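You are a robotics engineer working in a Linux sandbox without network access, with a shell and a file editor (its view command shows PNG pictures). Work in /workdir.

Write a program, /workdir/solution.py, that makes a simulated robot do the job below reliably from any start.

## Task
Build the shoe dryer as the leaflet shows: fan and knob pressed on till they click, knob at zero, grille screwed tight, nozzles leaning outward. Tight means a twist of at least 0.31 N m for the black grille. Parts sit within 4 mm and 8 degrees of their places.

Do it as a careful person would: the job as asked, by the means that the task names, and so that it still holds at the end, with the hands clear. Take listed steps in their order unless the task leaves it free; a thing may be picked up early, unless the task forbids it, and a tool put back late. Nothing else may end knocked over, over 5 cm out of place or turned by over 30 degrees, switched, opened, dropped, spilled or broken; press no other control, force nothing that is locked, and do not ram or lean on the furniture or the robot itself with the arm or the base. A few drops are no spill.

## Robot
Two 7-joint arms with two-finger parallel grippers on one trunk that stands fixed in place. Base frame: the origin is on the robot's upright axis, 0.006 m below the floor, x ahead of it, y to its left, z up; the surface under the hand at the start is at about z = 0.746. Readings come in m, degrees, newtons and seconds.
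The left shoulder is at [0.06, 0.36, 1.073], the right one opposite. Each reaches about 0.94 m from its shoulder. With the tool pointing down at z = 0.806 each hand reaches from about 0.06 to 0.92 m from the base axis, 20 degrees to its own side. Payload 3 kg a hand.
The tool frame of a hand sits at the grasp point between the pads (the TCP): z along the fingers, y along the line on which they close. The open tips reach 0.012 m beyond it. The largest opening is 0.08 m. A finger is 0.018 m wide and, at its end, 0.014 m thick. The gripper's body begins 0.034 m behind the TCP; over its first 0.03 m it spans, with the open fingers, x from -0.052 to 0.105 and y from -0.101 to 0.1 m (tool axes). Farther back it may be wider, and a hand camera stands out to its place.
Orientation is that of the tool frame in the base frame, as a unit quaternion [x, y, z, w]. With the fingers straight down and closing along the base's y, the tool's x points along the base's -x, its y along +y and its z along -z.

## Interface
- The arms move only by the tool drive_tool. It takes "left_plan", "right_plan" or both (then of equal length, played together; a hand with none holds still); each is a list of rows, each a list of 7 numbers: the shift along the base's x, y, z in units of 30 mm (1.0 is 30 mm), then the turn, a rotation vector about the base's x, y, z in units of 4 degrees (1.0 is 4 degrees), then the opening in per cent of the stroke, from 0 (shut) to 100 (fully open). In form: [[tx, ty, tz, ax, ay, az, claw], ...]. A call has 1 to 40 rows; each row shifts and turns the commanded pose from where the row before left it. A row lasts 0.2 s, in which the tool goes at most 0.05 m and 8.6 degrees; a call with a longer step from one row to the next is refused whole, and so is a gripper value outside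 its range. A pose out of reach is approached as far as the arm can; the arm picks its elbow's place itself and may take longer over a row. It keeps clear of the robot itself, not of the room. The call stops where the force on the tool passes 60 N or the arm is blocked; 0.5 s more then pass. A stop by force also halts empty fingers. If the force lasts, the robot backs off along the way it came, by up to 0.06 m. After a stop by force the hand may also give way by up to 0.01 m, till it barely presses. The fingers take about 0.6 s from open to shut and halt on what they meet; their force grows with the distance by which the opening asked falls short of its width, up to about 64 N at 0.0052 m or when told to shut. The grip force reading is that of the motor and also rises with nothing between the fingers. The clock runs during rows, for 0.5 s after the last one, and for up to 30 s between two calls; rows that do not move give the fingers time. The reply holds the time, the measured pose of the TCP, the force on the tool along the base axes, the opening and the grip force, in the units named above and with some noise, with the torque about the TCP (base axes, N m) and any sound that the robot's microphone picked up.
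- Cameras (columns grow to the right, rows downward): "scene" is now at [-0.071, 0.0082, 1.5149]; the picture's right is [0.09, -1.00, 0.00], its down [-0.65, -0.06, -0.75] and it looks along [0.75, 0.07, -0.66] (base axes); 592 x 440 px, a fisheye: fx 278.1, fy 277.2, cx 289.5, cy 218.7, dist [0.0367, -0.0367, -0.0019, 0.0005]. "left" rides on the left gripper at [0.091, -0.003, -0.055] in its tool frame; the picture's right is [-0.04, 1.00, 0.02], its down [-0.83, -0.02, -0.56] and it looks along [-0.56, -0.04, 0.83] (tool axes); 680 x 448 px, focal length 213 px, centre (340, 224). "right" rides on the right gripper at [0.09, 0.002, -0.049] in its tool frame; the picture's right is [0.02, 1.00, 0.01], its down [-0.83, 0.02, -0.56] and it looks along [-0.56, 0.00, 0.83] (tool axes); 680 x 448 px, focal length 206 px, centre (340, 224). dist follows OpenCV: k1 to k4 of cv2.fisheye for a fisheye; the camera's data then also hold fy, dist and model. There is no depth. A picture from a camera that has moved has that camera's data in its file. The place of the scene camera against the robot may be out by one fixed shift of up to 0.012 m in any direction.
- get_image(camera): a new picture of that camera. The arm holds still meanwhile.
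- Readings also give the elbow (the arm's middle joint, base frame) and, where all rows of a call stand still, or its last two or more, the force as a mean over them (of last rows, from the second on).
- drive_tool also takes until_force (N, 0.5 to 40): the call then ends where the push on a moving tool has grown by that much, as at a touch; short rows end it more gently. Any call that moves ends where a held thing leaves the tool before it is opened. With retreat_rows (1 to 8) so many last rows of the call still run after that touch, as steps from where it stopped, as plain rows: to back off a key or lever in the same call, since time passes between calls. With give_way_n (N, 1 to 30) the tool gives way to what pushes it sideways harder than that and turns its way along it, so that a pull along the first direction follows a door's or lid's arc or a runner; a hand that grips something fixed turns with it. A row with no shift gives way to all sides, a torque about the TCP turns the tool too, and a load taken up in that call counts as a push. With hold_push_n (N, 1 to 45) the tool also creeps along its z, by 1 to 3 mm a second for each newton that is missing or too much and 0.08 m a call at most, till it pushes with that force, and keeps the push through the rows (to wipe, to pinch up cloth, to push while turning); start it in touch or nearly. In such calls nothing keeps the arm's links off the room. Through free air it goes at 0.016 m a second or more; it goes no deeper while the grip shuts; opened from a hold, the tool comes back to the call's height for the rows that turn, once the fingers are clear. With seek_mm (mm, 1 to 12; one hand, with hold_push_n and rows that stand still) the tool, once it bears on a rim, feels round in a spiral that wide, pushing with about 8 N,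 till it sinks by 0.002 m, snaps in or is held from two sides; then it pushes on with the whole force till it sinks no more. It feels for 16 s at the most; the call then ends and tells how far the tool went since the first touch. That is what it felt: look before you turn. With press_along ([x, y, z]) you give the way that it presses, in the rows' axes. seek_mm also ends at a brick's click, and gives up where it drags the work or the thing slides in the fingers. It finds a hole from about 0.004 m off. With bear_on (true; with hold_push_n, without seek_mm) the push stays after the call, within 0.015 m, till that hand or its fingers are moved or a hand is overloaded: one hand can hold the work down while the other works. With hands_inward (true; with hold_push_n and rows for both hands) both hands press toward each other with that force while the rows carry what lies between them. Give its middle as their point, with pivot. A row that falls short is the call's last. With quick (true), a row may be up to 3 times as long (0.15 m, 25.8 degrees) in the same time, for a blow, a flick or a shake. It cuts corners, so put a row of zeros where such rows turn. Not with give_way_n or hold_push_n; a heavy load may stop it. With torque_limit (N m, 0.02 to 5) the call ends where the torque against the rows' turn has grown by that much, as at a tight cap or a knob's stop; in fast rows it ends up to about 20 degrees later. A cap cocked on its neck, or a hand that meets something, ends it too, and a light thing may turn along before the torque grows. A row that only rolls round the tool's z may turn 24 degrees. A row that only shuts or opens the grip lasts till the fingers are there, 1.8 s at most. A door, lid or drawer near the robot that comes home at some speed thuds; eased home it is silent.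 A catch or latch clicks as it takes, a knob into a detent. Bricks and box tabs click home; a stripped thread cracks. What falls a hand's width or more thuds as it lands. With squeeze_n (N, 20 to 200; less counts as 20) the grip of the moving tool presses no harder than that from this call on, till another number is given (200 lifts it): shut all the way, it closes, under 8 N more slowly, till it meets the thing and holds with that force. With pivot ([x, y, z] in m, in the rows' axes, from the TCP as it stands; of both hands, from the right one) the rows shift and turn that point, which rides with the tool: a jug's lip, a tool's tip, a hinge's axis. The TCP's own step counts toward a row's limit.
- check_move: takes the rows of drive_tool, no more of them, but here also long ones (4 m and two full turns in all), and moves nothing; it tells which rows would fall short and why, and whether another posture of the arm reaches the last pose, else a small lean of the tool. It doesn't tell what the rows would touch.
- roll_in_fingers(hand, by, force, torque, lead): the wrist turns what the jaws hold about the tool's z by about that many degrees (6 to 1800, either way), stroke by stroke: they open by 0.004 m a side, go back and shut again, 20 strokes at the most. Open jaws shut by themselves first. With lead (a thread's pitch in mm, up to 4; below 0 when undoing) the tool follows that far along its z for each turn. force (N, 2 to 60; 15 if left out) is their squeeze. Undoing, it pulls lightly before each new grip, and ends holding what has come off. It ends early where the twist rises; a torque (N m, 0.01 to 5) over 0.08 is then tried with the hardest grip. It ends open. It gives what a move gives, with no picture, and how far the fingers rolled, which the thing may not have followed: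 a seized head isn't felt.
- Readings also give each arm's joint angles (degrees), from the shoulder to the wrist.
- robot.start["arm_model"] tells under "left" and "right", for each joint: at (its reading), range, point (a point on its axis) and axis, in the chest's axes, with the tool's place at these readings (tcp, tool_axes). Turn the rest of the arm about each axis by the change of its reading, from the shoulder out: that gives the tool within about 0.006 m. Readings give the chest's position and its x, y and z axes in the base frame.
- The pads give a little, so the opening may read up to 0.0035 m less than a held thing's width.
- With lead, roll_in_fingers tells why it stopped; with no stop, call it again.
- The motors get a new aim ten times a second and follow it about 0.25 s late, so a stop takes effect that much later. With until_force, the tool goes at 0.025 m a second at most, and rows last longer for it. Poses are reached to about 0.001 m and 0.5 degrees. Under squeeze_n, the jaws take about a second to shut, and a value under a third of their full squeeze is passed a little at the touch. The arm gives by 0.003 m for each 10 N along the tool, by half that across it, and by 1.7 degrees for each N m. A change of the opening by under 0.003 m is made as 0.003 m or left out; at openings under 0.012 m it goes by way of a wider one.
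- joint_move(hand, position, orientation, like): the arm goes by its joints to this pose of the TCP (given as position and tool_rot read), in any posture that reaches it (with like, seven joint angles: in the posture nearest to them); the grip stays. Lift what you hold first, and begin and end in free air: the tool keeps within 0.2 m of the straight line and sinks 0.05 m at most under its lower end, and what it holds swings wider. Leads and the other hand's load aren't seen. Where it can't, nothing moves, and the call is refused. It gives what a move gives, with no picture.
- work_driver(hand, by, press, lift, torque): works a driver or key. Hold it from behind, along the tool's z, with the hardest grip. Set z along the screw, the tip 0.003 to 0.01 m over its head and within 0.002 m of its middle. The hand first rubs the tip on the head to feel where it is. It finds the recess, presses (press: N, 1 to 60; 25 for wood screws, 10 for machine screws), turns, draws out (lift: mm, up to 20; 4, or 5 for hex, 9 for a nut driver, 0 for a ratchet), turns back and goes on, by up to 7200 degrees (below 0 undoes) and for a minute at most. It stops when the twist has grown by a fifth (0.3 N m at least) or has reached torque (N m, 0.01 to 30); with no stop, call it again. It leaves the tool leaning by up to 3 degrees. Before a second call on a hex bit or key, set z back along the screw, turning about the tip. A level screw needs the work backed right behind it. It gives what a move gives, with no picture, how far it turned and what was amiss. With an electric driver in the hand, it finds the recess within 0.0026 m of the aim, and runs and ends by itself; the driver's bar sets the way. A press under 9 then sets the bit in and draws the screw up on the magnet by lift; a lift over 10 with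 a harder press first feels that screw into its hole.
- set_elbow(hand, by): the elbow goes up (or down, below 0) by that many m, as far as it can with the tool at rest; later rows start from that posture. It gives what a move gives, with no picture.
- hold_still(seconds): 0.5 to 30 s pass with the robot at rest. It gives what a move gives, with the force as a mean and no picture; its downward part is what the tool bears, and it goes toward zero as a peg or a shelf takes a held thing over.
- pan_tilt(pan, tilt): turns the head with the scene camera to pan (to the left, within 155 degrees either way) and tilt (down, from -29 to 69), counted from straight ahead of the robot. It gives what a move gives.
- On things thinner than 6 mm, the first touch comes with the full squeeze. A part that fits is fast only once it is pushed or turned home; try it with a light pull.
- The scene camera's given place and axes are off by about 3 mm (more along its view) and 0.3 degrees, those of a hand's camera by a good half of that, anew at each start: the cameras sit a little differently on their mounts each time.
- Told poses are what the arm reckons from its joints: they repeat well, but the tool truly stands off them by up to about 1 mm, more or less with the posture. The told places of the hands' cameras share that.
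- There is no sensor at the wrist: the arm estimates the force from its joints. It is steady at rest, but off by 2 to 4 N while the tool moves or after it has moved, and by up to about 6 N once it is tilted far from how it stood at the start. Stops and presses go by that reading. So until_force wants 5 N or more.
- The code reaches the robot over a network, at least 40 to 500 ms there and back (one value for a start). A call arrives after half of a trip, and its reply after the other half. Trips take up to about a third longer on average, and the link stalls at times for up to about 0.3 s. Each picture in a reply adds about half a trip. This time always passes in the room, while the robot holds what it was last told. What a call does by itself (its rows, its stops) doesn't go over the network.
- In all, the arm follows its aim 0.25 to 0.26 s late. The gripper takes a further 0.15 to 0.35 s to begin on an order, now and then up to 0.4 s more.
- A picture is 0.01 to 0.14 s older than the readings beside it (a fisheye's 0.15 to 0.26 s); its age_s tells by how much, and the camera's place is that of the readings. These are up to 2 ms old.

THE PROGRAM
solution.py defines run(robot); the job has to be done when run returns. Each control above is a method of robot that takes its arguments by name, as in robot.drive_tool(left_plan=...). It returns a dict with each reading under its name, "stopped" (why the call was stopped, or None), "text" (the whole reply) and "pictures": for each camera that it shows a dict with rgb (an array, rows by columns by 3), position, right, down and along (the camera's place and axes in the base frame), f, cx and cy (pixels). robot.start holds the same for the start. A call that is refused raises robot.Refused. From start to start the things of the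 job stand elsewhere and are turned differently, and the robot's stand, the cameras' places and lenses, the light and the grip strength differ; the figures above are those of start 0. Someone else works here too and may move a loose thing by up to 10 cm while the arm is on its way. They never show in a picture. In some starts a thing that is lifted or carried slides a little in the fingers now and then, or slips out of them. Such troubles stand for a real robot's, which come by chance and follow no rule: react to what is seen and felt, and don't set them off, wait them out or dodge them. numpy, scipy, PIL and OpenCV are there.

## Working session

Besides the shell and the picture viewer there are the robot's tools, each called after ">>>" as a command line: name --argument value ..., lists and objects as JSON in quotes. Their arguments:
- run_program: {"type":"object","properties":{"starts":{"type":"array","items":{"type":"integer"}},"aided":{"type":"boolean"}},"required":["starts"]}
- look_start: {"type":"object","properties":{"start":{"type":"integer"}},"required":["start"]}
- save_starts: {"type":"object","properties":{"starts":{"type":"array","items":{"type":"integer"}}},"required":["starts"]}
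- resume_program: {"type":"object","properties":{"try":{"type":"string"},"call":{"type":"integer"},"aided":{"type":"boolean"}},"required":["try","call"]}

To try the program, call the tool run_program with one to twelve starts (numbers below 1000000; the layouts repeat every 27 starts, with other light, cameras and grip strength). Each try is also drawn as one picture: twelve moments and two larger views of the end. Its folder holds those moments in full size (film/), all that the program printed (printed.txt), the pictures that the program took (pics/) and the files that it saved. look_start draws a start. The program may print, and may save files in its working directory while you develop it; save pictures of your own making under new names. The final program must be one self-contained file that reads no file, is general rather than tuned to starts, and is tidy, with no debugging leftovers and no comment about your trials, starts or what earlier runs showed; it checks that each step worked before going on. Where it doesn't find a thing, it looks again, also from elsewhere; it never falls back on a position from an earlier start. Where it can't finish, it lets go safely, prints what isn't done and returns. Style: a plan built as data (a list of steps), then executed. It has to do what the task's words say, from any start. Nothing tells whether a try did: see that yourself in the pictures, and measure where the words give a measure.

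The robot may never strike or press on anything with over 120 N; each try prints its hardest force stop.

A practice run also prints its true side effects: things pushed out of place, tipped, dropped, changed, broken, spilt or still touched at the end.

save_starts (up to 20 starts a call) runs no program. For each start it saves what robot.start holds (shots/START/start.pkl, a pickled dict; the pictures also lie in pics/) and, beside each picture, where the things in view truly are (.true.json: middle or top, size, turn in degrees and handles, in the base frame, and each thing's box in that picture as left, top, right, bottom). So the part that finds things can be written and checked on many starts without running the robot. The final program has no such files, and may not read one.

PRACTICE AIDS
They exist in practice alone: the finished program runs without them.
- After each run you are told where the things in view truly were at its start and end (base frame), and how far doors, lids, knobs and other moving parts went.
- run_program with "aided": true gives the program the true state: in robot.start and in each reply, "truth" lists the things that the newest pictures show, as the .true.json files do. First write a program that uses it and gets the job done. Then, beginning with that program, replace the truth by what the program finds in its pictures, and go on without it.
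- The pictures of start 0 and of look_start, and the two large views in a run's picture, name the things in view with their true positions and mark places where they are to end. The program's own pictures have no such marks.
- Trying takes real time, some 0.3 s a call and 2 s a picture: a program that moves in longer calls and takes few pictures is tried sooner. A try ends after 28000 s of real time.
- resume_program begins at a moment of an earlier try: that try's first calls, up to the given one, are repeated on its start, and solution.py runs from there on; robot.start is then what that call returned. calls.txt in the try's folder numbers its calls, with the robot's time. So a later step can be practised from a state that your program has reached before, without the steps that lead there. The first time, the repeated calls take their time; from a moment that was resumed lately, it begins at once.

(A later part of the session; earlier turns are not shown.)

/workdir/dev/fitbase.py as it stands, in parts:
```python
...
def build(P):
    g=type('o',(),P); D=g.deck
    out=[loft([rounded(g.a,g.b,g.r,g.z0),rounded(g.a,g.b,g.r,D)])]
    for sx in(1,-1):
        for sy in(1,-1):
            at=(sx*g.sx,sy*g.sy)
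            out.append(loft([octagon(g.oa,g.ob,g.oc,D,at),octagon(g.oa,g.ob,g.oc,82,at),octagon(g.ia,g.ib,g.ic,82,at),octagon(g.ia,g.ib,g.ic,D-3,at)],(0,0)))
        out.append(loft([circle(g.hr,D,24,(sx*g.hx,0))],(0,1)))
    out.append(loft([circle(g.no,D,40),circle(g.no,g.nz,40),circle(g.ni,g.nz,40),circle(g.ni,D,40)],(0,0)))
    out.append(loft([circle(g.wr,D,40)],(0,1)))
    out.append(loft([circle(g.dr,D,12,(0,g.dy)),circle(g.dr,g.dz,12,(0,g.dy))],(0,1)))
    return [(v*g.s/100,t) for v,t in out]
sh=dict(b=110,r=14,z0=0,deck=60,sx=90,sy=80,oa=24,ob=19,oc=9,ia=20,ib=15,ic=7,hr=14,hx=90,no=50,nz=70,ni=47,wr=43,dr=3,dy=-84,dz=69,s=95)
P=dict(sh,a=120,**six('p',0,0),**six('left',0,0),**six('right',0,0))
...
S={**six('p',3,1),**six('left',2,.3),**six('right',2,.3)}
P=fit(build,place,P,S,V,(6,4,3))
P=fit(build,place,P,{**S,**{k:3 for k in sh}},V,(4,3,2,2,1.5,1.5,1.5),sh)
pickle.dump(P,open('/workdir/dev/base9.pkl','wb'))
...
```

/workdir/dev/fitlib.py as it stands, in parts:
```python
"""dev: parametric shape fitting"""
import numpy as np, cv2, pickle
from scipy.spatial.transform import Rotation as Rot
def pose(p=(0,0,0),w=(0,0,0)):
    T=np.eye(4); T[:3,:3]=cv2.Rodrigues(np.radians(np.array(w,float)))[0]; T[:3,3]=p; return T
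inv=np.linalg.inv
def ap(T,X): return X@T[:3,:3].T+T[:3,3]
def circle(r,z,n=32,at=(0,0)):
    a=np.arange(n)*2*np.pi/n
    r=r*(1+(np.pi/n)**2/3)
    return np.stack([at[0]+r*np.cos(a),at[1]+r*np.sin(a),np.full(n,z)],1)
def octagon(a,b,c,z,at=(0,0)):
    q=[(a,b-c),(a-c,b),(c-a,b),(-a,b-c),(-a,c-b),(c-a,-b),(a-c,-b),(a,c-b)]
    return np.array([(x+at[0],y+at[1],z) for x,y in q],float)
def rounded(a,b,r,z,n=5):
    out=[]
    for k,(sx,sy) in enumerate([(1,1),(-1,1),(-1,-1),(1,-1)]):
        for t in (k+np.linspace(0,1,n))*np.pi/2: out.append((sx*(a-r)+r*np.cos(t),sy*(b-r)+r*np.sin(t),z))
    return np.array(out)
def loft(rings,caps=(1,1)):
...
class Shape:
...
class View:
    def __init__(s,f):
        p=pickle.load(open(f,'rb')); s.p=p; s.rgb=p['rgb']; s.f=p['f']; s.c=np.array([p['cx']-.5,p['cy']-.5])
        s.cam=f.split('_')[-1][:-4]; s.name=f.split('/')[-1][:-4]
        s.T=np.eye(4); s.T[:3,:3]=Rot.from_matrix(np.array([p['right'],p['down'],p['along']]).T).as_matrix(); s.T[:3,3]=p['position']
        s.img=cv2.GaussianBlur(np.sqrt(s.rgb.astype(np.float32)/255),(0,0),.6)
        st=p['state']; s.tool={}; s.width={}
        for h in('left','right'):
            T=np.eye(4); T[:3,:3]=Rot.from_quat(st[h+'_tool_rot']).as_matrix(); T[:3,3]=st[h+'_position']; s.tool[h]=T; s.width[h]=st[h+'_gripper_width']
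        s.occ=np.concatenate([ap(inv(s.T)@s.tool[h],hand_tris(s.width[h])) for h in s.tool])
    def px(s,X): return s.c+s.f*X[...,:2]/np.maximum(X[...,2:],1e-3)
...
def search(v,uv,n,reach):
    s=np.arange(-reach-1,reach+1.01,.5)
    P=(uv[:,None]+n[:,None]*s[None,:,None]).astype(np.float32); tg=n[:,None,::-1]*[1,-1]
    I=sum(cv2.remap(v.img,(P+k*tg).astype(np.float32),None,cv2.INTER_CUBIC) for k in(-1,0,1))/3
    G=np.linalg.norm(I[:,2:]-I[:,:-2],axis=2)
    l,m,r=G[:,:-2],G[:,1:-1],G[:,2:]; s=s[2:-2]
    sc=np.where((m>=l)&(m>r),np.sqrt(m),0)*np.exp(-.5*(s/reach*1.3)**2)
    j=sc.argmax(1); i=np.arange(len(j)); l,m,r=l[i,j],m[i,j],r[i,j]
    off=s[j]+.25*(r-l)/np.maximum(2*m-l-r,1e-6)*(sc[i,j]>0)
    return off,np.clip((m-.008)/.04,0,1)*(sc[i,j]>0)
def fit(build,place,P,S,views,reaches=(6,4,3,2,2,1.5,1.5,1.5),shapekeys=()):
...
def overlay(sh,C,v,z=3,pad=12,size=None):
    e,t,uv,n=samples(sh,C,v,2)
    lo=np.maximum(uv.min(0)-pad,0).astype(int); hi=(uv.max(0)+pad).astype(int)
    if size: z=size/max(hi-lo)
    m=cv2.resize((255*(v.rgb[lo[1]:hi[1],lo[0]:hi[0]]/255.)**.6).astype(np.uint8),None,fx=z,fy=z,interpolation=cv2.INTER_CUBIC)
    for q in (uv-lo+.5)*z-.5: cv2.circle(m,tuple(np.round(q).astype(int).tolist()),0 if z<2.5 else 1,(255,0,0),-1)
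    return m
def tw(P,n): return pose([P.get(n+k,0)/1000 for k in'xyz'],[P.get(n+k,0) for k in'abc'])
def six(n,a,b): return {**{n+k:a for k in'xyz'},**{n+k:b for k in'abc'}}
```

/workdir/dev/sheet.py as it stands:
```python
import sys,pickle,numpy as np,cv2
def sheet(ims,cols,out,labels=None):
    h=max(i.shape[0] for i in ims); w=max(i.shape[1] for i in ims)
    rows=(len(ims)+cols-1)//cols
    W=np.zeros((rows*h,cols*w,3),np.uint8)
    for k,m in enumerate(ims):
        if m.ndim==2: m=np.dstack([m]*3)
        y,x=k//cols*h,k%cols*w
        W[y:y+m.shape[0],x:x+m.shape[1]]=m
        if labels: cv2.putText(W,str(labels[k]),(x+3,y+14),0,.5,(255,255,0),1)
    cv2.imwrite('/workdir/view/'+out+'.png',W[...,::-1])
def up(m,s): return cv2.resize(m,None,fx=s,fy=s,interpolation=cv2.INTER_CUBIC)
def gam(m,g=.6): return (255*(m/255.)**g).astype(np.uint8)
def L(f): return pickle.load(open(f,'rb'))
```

View /workdir/view/a.png

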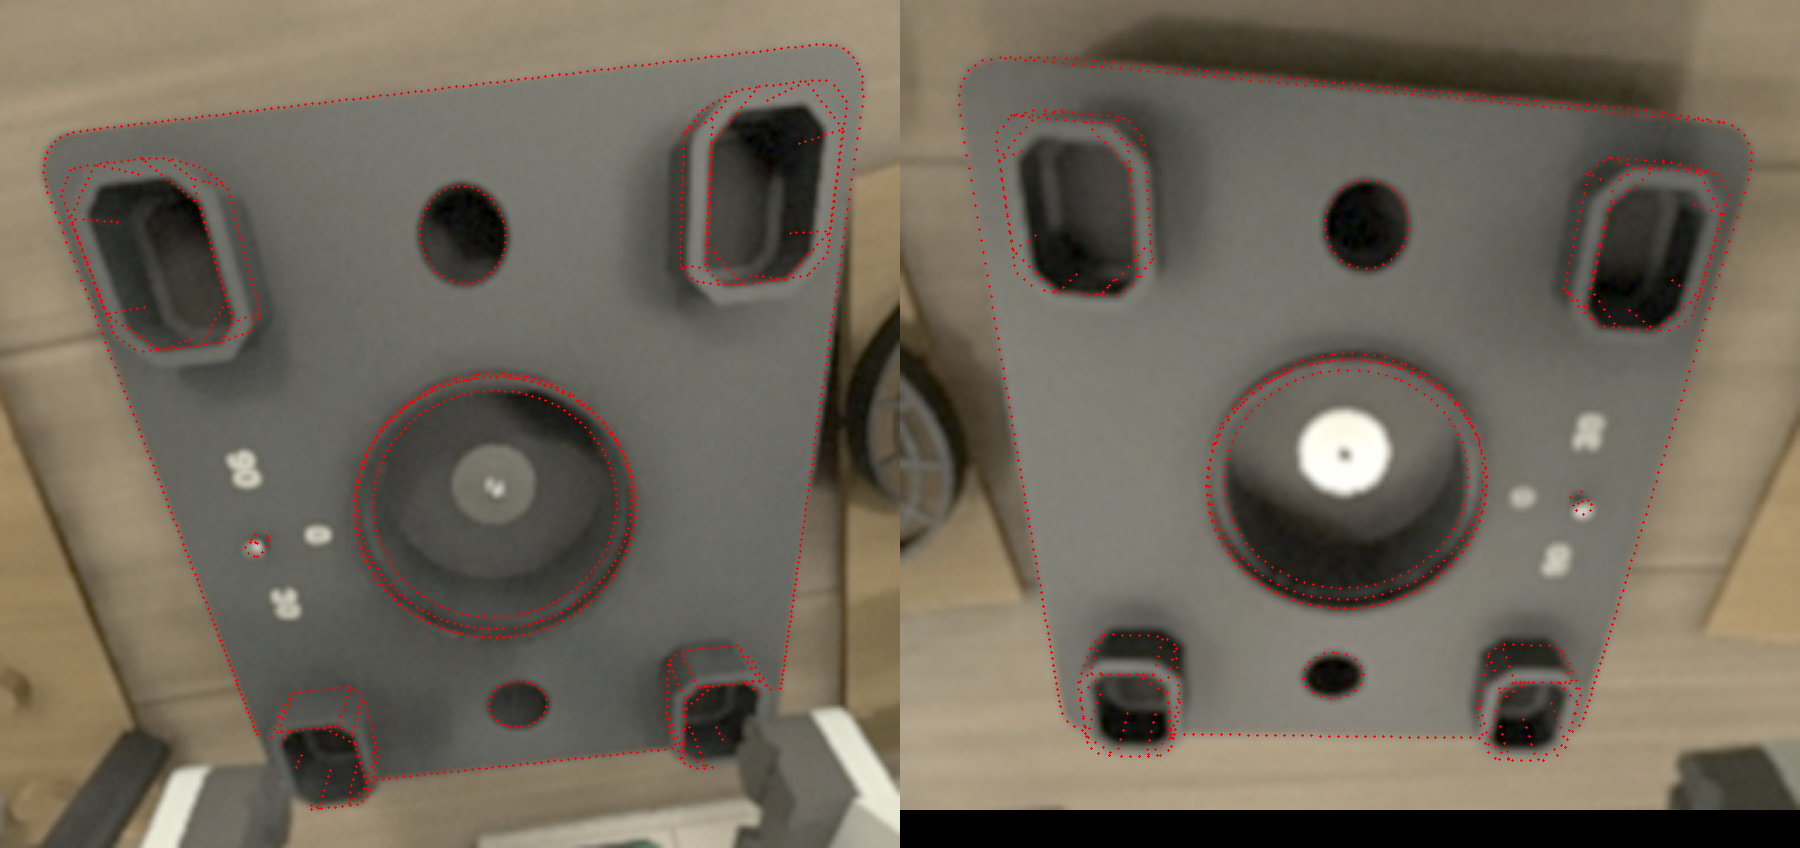

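```bash
cd /workdir; python3 - <<'E'
s=open('dev/fitbase.py').read()
s=s.replace("sx=90,sy=80,oa=24,ob=19,oc=9,ia=20,ib=15,ic=7,hr=14,hx=90,no=50,nz=70,ni=47,wr=43,dr=3,dy=-84,dz=69","sx=86,sy=78,oa=24,ob=19,oc=9,ia=20,ib=15,ic=7,hr=13,hx=86,no=49.5,nz=68,ni=46.5,wr=42,dr=3,dy=-83,dz=68,mr=17,mz=20,top=82,fz=16")
s=s.replace(",82,at",",g.top,at").replace("(6,4,3))","(3,2,1.5))").replace("(4,3,2,2,1.5,1.5,1.5)","(1.5,1.5,1,1,1,1,1)")
s=s.replace("out=[loft([rounded(g.a,g.b,g.r,g.z0),rounded(g.a,g.b,g.r,D)])]","out=[loft([rounded(g.a,g.b,g.r,g.z0,10),rounded(g.a,g.b,g.r,D,10),circle(g.wr,D,40),circle(g.wr,g.fz,40)]),loft([circle(g.mr,g.mz)],(0,1))]").replace("    out.append(loft([circle(g.wr,D,40)],(0,1)))\n","")
s+='''
V=[View(f'/workdir/runs/004_start0/{n}_left.pkl') for n in('basetop','baseobl','dialtop','dialobl','welltop','wellobl')]
for v in V: print([ (t['centre'],t['yaw']) for t in v.p['truth'] if t['name']=='shoe dryer base'])
place=lambda P,v: inv(v.T@tw(P,v.cam))@(pose([.605,.126,.746],[0,0,-1])@tw(P,'p') if 'base' in v.name else pose([.549,.141,.746],[0,0,-4])@tw(P,'q'))
P.update(s=97.7,**six('p',0,0),**six('q',0,0),**six('left',0,0))
S={**six('p',3,1),**six('q',3,1),**six('left',2,.3)}
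P=fit(build,place,P,S,V,(5,4,3,2,1.5))
P=fit(build,place,P,{**S,**{k:3 for k in sh}},V,(1.5,1.5,1,1,1,1,1),sh)
sheet([overlay(Shape(build(P)),place(P,v),v,size=900) for v in (V[1],V[3])],2,'a')
'''
open('dev/fitbase.py','w').write(s)
E
python3 dev/fitbase.py | sed 's/([0-9.]*)//g'
```

```text
n 15268 med res 0.4706174571643805
px=-0.16 py=0.48 pz=-0.14 pa=0.09 pb=0.05 pc=0.10 leftx=0.09 lefty=0.52 leftz=2.36 lefta=-0.15 leftb=-0.10 leftc=0.16 rightx=0.31 righty=-0.55 rightz=0.59 righta=-0.00 rightb=0.19 rightc=0.24
n 15217 med res 0.24591317081950742
px=-0.11 py=0.48 pz=2.78 pa=0.10 pb=0.14 pc=0.15 leftx=0.24 lefty=1.00 leftz=3.20 lefta=-0.02 leftb=-0.14 leftc=0.20 rightx=1.00 righty=-1.12 rightz=1.93 righta=-0.09 rightb=0.09 rightc=0.19 b=110.15 r=12.84 z0=0.18 deck=56.83 sx=86.04 sy=78.46 oa=23.04 ob=20.53 oc=8.16 ia=18.57 ib=15.95 ic=5.24 hr=12.17 hx=86.14 no=49.51 nz=65.33 ni=46.42 wr=42.57 dr=2.93 dy=-82.97 dz=65.79 mr=16.61 mz=26.39 top=78.29 fz=23.96 s=94.74
[([0.605, 0.126, 0.786], -1.0)]
[([0.605, 0.126, 0.786], -1.0)]
[([0.549, 0.141, 0.786], -4.0)]
[([0.549, 0.141, 0.786], -4.0)]
[([0.549, 0.141, 0.786], -4.0)]
[([0.549, 0.141, 0.786], -4.0)]
n 10399 med res 0.5426908608987091
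px=-0.10 py=2.59 pz=4.05 pa=0.38 pb=0.04 pc=0.28 qx=3.10 qy=0.11 qz=0.51 qa=-0.67 qb=-0.75 qc=0.03 leftx=-0.29 lefty=2.59 leftz=3.47 lefta=0.17 leftb=0.45 leftc=-0.07
n 10447 med res 0.33218188963898876
px=-0.75 py=1.99 pz=3.54 pa=0.14 pb=0.27 pc=0.16 qx=2.68 qy=-0.66 qz=-0.68 qa=-1.18 qb=-1.07 qc=0.05 leftx=0.58 lefty=2.16 leftz=5.16 lefta=0.26 leftb=0.18 leftc=-0.05 b=109.74 r=11.77 z0=0.00 deck=56.96 sx=85.96 sy=77.93 oa=22.82 ob=20.02 oc=7.89 ia=19.07 ib=16.12 ic=5.80 hr=12.96 hx=86.14 no=49.72 nz=64.77 ni=46.43 wr=42.86 dr=2.94 dy=-82.99 dz=64.88 mr=16.09 mz=26.72 top=78.81 fz=22.94 s=97.31
```

View /workdir/view/a.png

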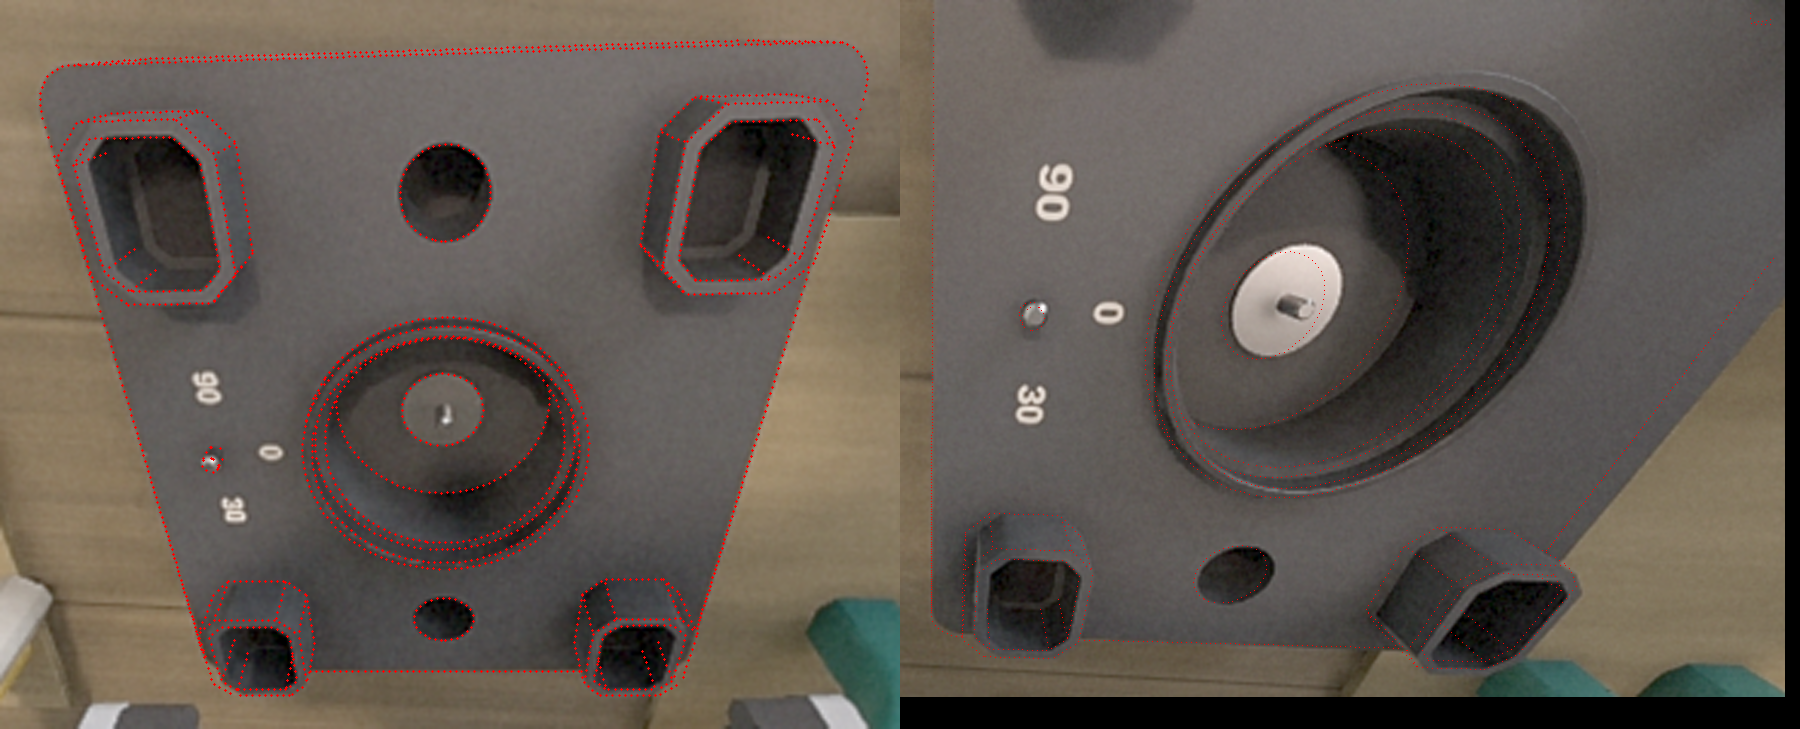

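```bash
cd /workdir; cat >> dev/fitlib.py <<'E'
def rectify(v,C,c,half,res):
    g=np.arange(-half,half+1e-9,res); X=np.stack([*np.meshgrid(g,-g),np.zeros((len(g),)*2)],-1)+c
    return cv2.remap(v.rgb.astype(np.float32),v.px(ap(C,X/1000)).astype(np.float32),None,cv2.INTER_CUBIC)
E
cat > dev/t1.py <<'E'
import sys,glob; sys.path.insert(0,'/workdir/dev')
from fitlib import *; from sheet import *
P=pickle.load(open('/workdir/dev/base9.pkl','rb'))
V=[View(f) for f in sorted(glob.glob('/workdir/runs/006_start9/base*.pkl'))]
place=lambda P,v: inv(v.T@tw(P,v.cam))@pose([.632,.213,.749],[0,0,1])@tw(P,'p')@np.diag([P['s']/100]*3+[1])
ims=[]
for c in [(-86,78,79),(86,78,79),(-86,-78,79),(86,-78,79),(0,-83,57),(0,-83,65),(-86,78,57),(-86,78,49)]:
    m=np.mean([rectify(v,place(P,v),c,30,.15) for v in V],0); m=np.clip(m/np.percentile(m,97)*230,0,255).astype(np.uint8).copy()
    for k in range(-25,26,5):
        for l in range(-25,26,5): cv2.circle(m,(int(200+k/.15),int(200+l/.15)),1,(255,0,0) if k*l else (0,255,0),-1)
    ims.append(m)
sheet(ims,4,'a')
E
python3 dev/t1.py
```

```text
(no output)
```

View /workdir/view/a.png

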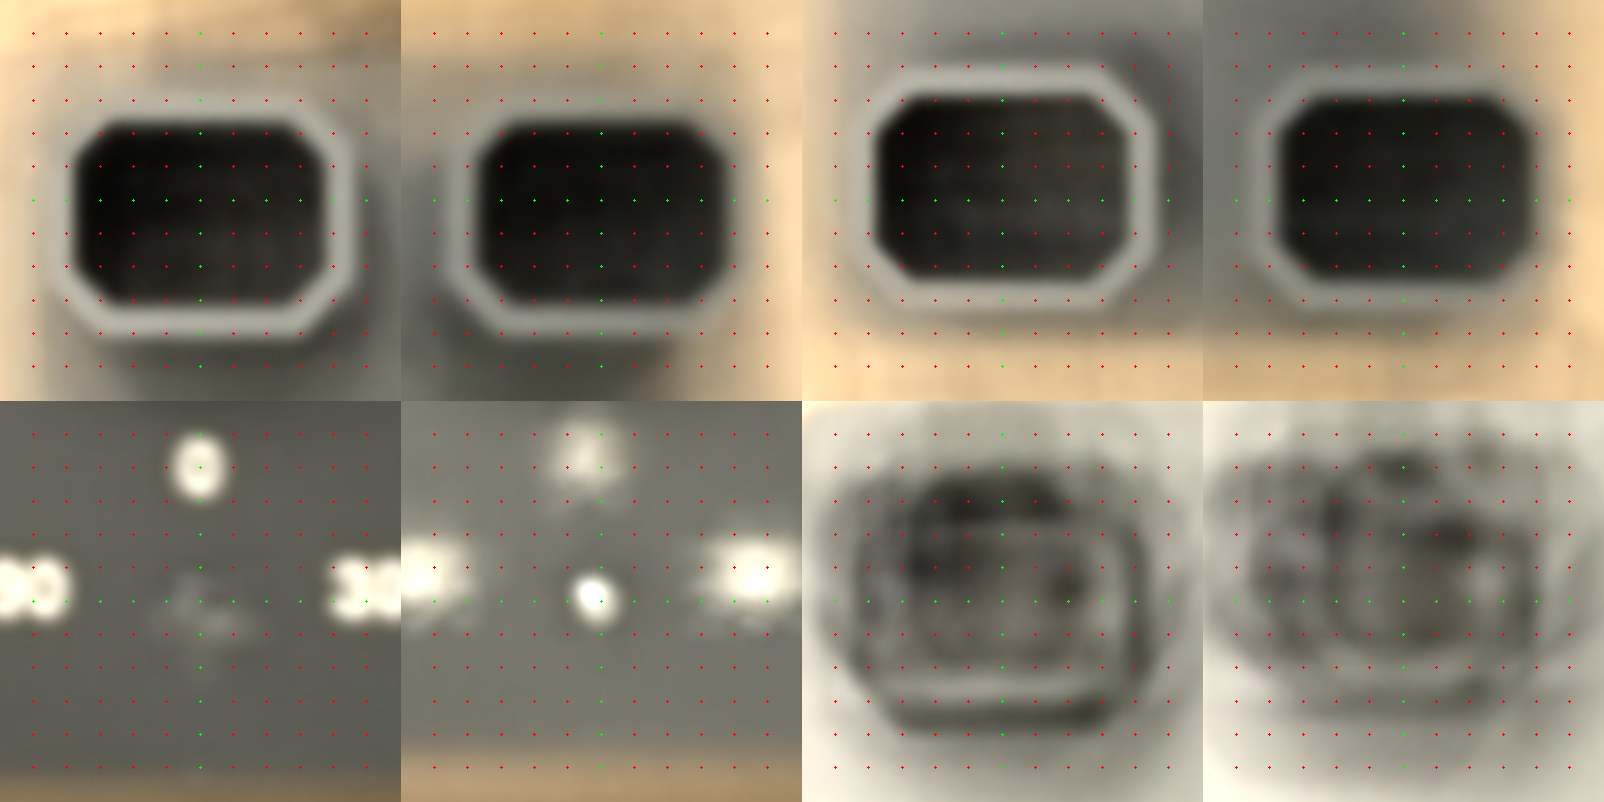

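```bash
cd /workdir; python3 - <<'E'
s=open('dev/fitlib.py').read()
s=s.replace("np.sqrt(s.rgb.astype(np.float32)/255)","(s.rgb.astype(np.float32)/255)**float(os.environ.get('GAM',1))").replace("import numpy as np,","import os, numpy as np,")
s=s.replace("np.clip((m-.008)/.04,0,1)","np.clip((m/(I.mean((1,2))+1e-3)**(1-.5/float(os.environ.get('GAM',1)))/2/float(os.environ.get('GAM',1))-.008)/.04,0,1)")
open('dev/fitlib.py','w').write(s)
s=open('dev/fitbase.py').read()
s=s.replace("z0=0,","z0=3,").replace("sy=78,oa=24,ob=19,oc=9,ia=20,ib=15,ic=7","sy=76,oa=23.3,ob=18.3,oc=8,ia=19.4,ib=14.4,ic=6").replace("mz=20","mz=29.6").replace("fz=16","fz=26.5").replace("(5,4,3,2,1.5)","(12,10,8,8,6,6,5,4,3,2,1.5)")
open('dev/fitbase.py','w').write(s)
E
for g in 1 2.2; do GAM=$g python3 dev/fitbase.py | sed 's/([0-9.]*)//g' | sed -n '3,4p;13,14p'; done
```

```text
n 15016 med res 0.200469839169402
px=-0.12 py=0.42 pz=-0.05 pa=0.05 pb=0.09 pc=0.12 leftx=0.15 lefty=1.17 leftz=3.27 lefta=0.01 leftb=-0.12 leftc=0.24 rightx=1.51 righty=-0.88 rightz=1.93 righta=-0.05 rightb=-0.00 rightc=0.16 b=110.14 r=12.73 z0=3.08 deck=59.91 sx=86.02 sy=76.11 oa=23.00 ob=18.15 oc=8.19 ia=18.89 ib=13.98 ic=5.70 hr=12.61 hx=86.09 no=49.55 nz=68.76 ni=46.45 wr=42.60 dr=3.06 dy=-83.03 dz=67.03 mr=16.35 mz=30.00 top=81.53 fz=26.89 s=94.73
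n 10511 med res 0.14643903991285825
px=-0.01 py=0.51 pz=-0.28 pa=0.06 pb=-0.07 pc=0.05 qx=0.39 qy=0.06 qz=-0.32 qa=0.03 qb=-0.14 qc=-0.01 leftx=-0.27 lefty=0.85 leftz=5.17 lefta=-0.12 leftb=0.03 leftc=0.00 b=109.98 r=12.19 z0=2.91 deck=59.99 sx=86.04 sy=76.04 oa=23.04 ob=18.05 oc=8.08 ia=19.27 ib=14.30 ic=5.95 hr=13.19 hx=86.04 no=49.32 nz=69.01 ni=46.49 wr=42.87 dr=2.78 dy=-82.99 dz=66.88 mr=16.10 mz=30.08 top=81.92 fz=26.34 s=97.57
n 15124 med res 0.16521439086602252
px=-0.08 py=0.31 pz=-0.16 pa=-0.06 pb=0.01 pc=0.08 leftx=0.07 lefty=1.38 leftz=3.00 lefta=0.05 leftb=-0.11 leftc=0.29 rightx=1.83 righty=-0.42 rightz=1.46 righta=0.02 rightb=-0.07 rightc=0.15 b=110.09 r=12.65 z0=3.07 deck=59.81 sx=85.86 sy=75.96 oa=22.92 ob=18.04 oc=8.08 ia=19.30 ib=14.35 ic=5.96 hr=13.23 hx=85.90 no=49.52 nz=69.51 ni=46.65 wr=42.72 dr=2.64 dy=-82.51 dz=66.90 mr=15.93 mz=30.01 top=81.81 fz=26.02 s=95.00
n 10525 med res 0.13393800428414282
px=-0.20 py=0.69 pz=-0.22 pa=0.04 pb=-0.03 pc=0.06 qx=0.25 qy=0.24 qz=-0.20 qa=0.04 qb=-0.08 qc=-0.01 leftx=-0.10 lefty=1.00 leftz=5.15 lefta=-0.06 leftb=0.03 leftc=-0.00 b=110.03 r=12.20 z0=3.03 deck=59.86 sx=86.00 sy=75.98 oa=23.00 ob=18.02 oc=8.07 ia=19.39 ib=14.40 ic=5.99 hr=13.36 hx=86.03 no=49.25 nz=69.13 ni=46.52 wr=42.89 dr=2.80 dy=-82.90 dz=66.85 mr=15.98 mz=30.02 top=81.90 fz=26.05 s=97.60
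```

```bash
cd /workdir; sed -i "s/os.environ.get('GAM',1)/os.environ.get('GAM',2.2)/g" dev/fitlib.py; python3 - <<'E'
import sys; sys.path.insert(0,'dev')
from sheet import *
R='runs/005_start0/'
a=[up(gam(L(R+n+'.pkl')['rgb'])[165:285,280:400][::-1],4) for n in ['noz_side0_right','noz_side45_right','noz_side-45_right','noz_under_right']]
a[3]=up(gam(L(R+'noz_under_right.pkl')['rgb'],.45)[225:285,305:365],8)
a+=[up(gam(L(f'runs/006_start9/lying{k}_left.pkl')['rgb'])[144:304,260:420],3) for k in (12,13,14,15)]
sheet(a,4,'a')
sheet([up(gam(L(R+'noz_side0_right.pkl')['rgb'])[160:448,200:480],2),up(gam(L(R+'noz_side-90_right.pkl')['rgb'])[160:448,200:480],2),up(gam(L(R+'cart_under_left.pkl')['rgb'])[160:448,200:480],2)],3,'b')
E
```

```text
(no output)
```

View /workdir/view/a.png

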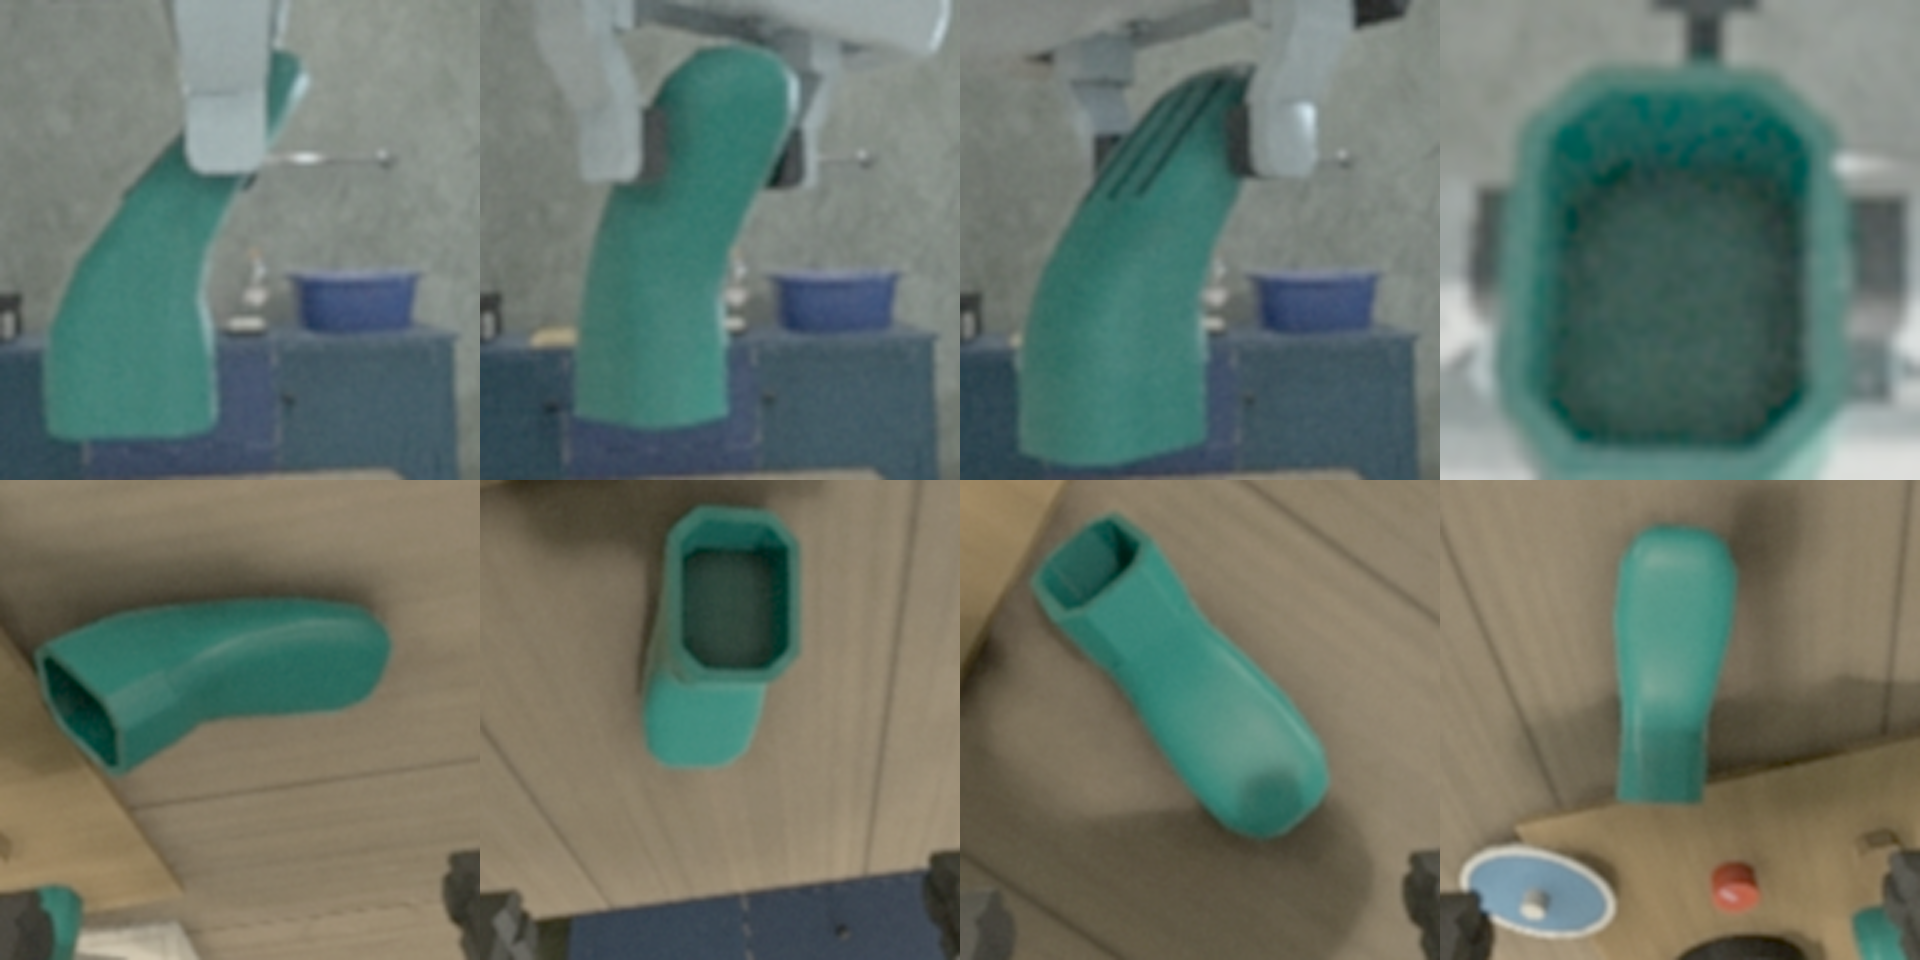

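View /workdir/view/b.png

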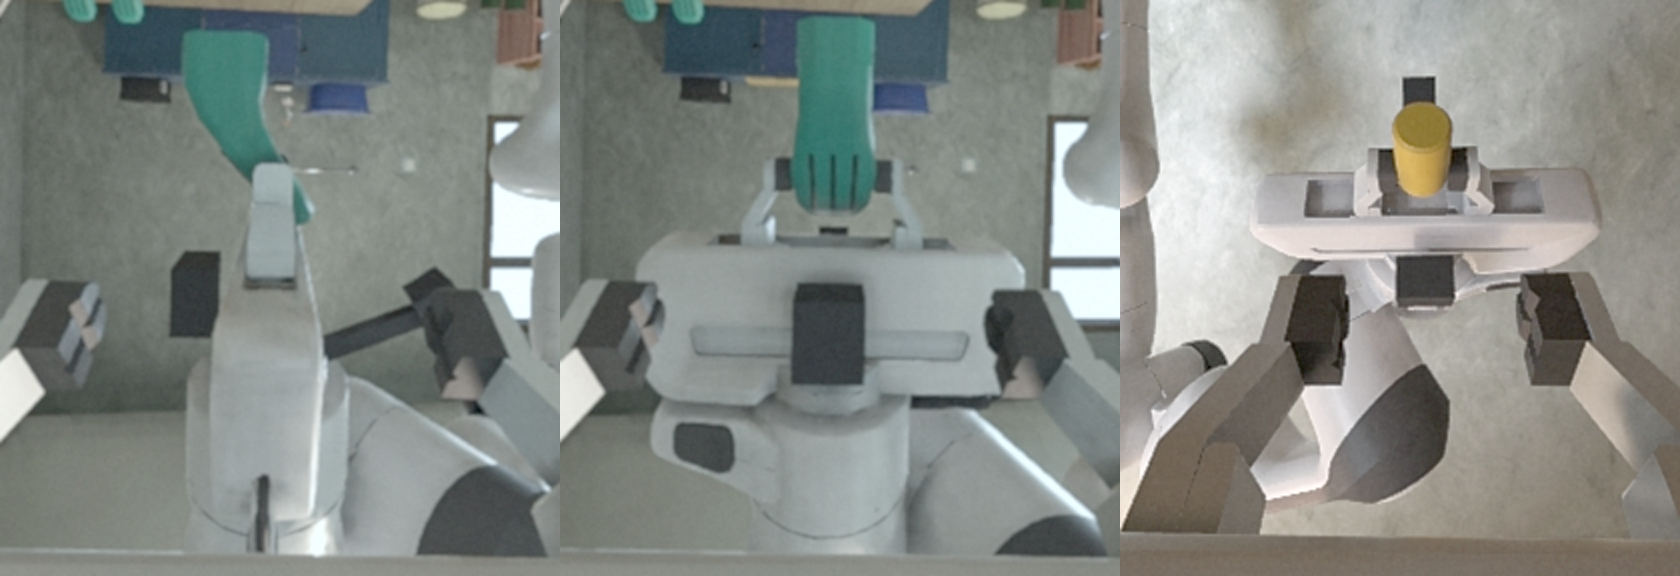

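```bash
cd /workdir; cat > dev/fitnoz.py <<'E'
import sys,glob; sys.path.insert(0,'/workdir/dev')
from fitlib import *; from sheet import *
ST=[(0,22,0,22,17),(1,33,6,20.5,17),(4,44,14,17,18),(10,56,24,13,20.5),(19,69,32,10,23),(29,82,36,7.5,23.3),(38,93,38,5.5,21),(43,99,40,4.5,17),(45.5,101.5,40,2.5,11)]
def build(P):
    g=type('o',(),P)
    out=[loft([octagon(g.ia,g.ib,6,g.iz),octagon(g.ia,g.ib,6,0),octagon(g.oa,g.ob,g.oc,0),octagon(g.oa,g.ob,g.oc,g.oz)])]
    t=np.arange(20)*np.pi/10; R=[]
    for k,(x,z,an,a,b) in enumerate(ST):
        u=np.sign(np.cos(t))*abs(np.cos(t).round(9))**(g.e/100)*(a+P[f'a{k}'])+P[f'u{k}']; v=np.sign(np.sin(t))*abs(np.sin(t).round(9))**(g.e/100)*(b+P[f'b{k}']); an=np.radians(an)
        l=g.tip*(k>=7)
        R.append(np.stack([x+u*np.cos(an)+l*np.sin(an),v,z-u*np.sin(an)+l*np.cos(an)],1))
    return out+[loft(R)]
sh=dict(ia=19.4,ib=14.4,iz=20,oa=22,ob=17,oc=7.5,oz=22,e=60,tip=0,**{f'{c}{k}':0 for c in'abu' for k in range(len(ST))})
P=dict(sh,**six('p',0,0),**six('q',0,0),**six('n',0,0),**six('l0',0,0),**six('r0',0,0),**six('l9',0,0))
P.update(l0x=-.1,l0y=1,l0z=5.15,l9y=1.38,l9z=3,l9b=-.11,l9c=.29)
V0=[View(f'/workdir/runs/005_start0/noz_{n}.pkl') for n in['side0_right','side45_right','side90_right','side-45_right','side-90_right','under_right','held_left']]
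V1=[View(f'/workdir/runs/004_start0/{n}_left.pkl') for n in['noztop','nozobl','knobobl','knobtop','filterobl','baseobl']]+[View('/workdir/runs/005_start0/noz_pre_left.pkl')]
V9=[View(f) for f in sorted(glob.glob('/workdir/runs/006_start9/lying*.pkl'))]
sc=lambda s:np.diag([s,s,s,1])
def place(P,v):
    if v in V9: return inv(v.T@tw(P,'l9'))@pose([.587,.657,.766],[0,0,P['yy']])@pose(w=[0,-131,0])@tw(P,'q')@sc(.95)@pose([-.014,0,-.0515])
    if v in V1: return inv(v.T@tw(P,'l0'))@pose([.748,.327,.804],[0,0,-93])@tw(P,'n')@sc(.976)@pose([-.014,0,-.0515])
    return inv(v.T@tw(P,v.cam[0]+'0'))@v.tool['left']@pose(w=[0,180,0])@pose([-.014,0,-.0265],[0,0,0])@pose([.028,0,0],[0,0,180])@tw(P,'p')@sc(.976)@pose([-.014,0,-.0515])
P['yy']=82+180
rr=(12,10,8,6,4,3,2)
P=fit(build,place,P,{**six('p',3,3),**six('r0',3,.3)},V0,rr)
P=fit(build,place,P,six('n',3,3),V1,rr[2:])
P=fit(build,place,P,six('q',3,3),V9,rr)
S={**six('p',3,3),**six('r0',3,.3),**six('n',3,.02),**six('q',3,3),**{k:2 for k in sh},'e':20,'nc':2}
P=fit(build,place,P,S,V0+V1+V9,(5,4,3,3,2,2,1.5,1.5),sh)
for k,(x,z,an,a,b) in enumerate(ST):
    r=np.radians(an);u=P[f'u{k}'];l=P['tip']*(k>=7)
    print(f"({x+u*np.cos(r)+l*np.sin(r):.1f}, {z-u*np.sin(r)+l*np.cos(r):.1f}, {an}, {a+P[f'a{k}']:.1f}, {b+P[f'b{k}']:.1f}),",end=' ')
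S_=Shape(build(P)); print(S_.V.min(0),S_.V.max(0))
sheet([overlay(S_,place(P,v),v,size=400) for v in (V0[0],V0[1],V0[5],V0[6],V1[1],V9[1],V9[2],V9[3])],4,'a')
E
python3 dev/fitnoz.py | sed 's/=\([-0-9.]*\)([0-9.]*)/=\1/g'
```

```text
n 1309 med res 0.4873461003471523
px=1.22 py=0.03 pz=0.21 pa=-0.13 pb=0.23 pc=-0.55 r0x=1.76 r0y=-3.51 r0z=4.65 r0a=-0.32 r0b=-0.14 r0c=-0.12
n 1463 med res 0.6346188402361581
nx=0.29 ny=-1.31 nz=-0.03 na=1.30 nb=0.16 nc=2.64
n 1339 med res 0.5432966588742858
qx=0.54 qy=-0.32 qz=-0.11 qa=-2.47 qb=0.80 qc=0.12
n 4022 med res 0.2900209400366768
px=-0.01 py=0.43 pz=-0.85 pa=-0.56 pb=-0.02 pc=-0.53 r0x=2.33 r0y=-4.12 r0z=-0.13 r0a=-0.39 r0b=-0.31 r0c=-0.41 nx=0.23 ny=-0.57 nz=-0.64 na=1.30 nb=0.16 nc=2.13 qx=0.20 qy=-0.20 qz=0.06 qa=-2.67 qb=0.33 qc=-0.34 ia=19.44 ib=14.38 iz=19.16 oa=22.52 ob=17.45 oc=7.80 oz=20.29 e=50.83 tip=0.56 a0=0.88 a1=-0.31 a2=0.32 a3=0.17 a4=1.19 a5=1.82 a6=1.46 a7=1.49 a8=0.50 b0=0.63 b1=0.80 b2=0.78 b3=0.68 b4=-0.13 b5=-0.31 b6=0.31 b7=-1.09 b8=-0.50 u0=-0.39 u1=-0.13 u2=0.38 u3=0.63 u4=0.80 u5=0.88 u6=1.46 u7=1.35 u8=0.07
(-0.4, 22.0, 0, 22.9, 17.6), (0.9, 33.0, 6, 20.2, 17.8), (4.4, 43.9, 14, 17.3, 18.8), (10.6, 55.7, 24, 13.2, 21.2), (19.7, 68.6, 32, 11.2, 22.9), (29.7, 81.5, 36, 9.3, 23.0), (39.2, 92.1, 38, 7.0, 21.3), (44.4, 98.6, 40, 6.0, 15.9), (45.9, 101.9, 40, 3.0, 10.5), [-0.02327442 -0.02299464  0.        ] [0.04898252 0.02299464 0.10380902]
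```

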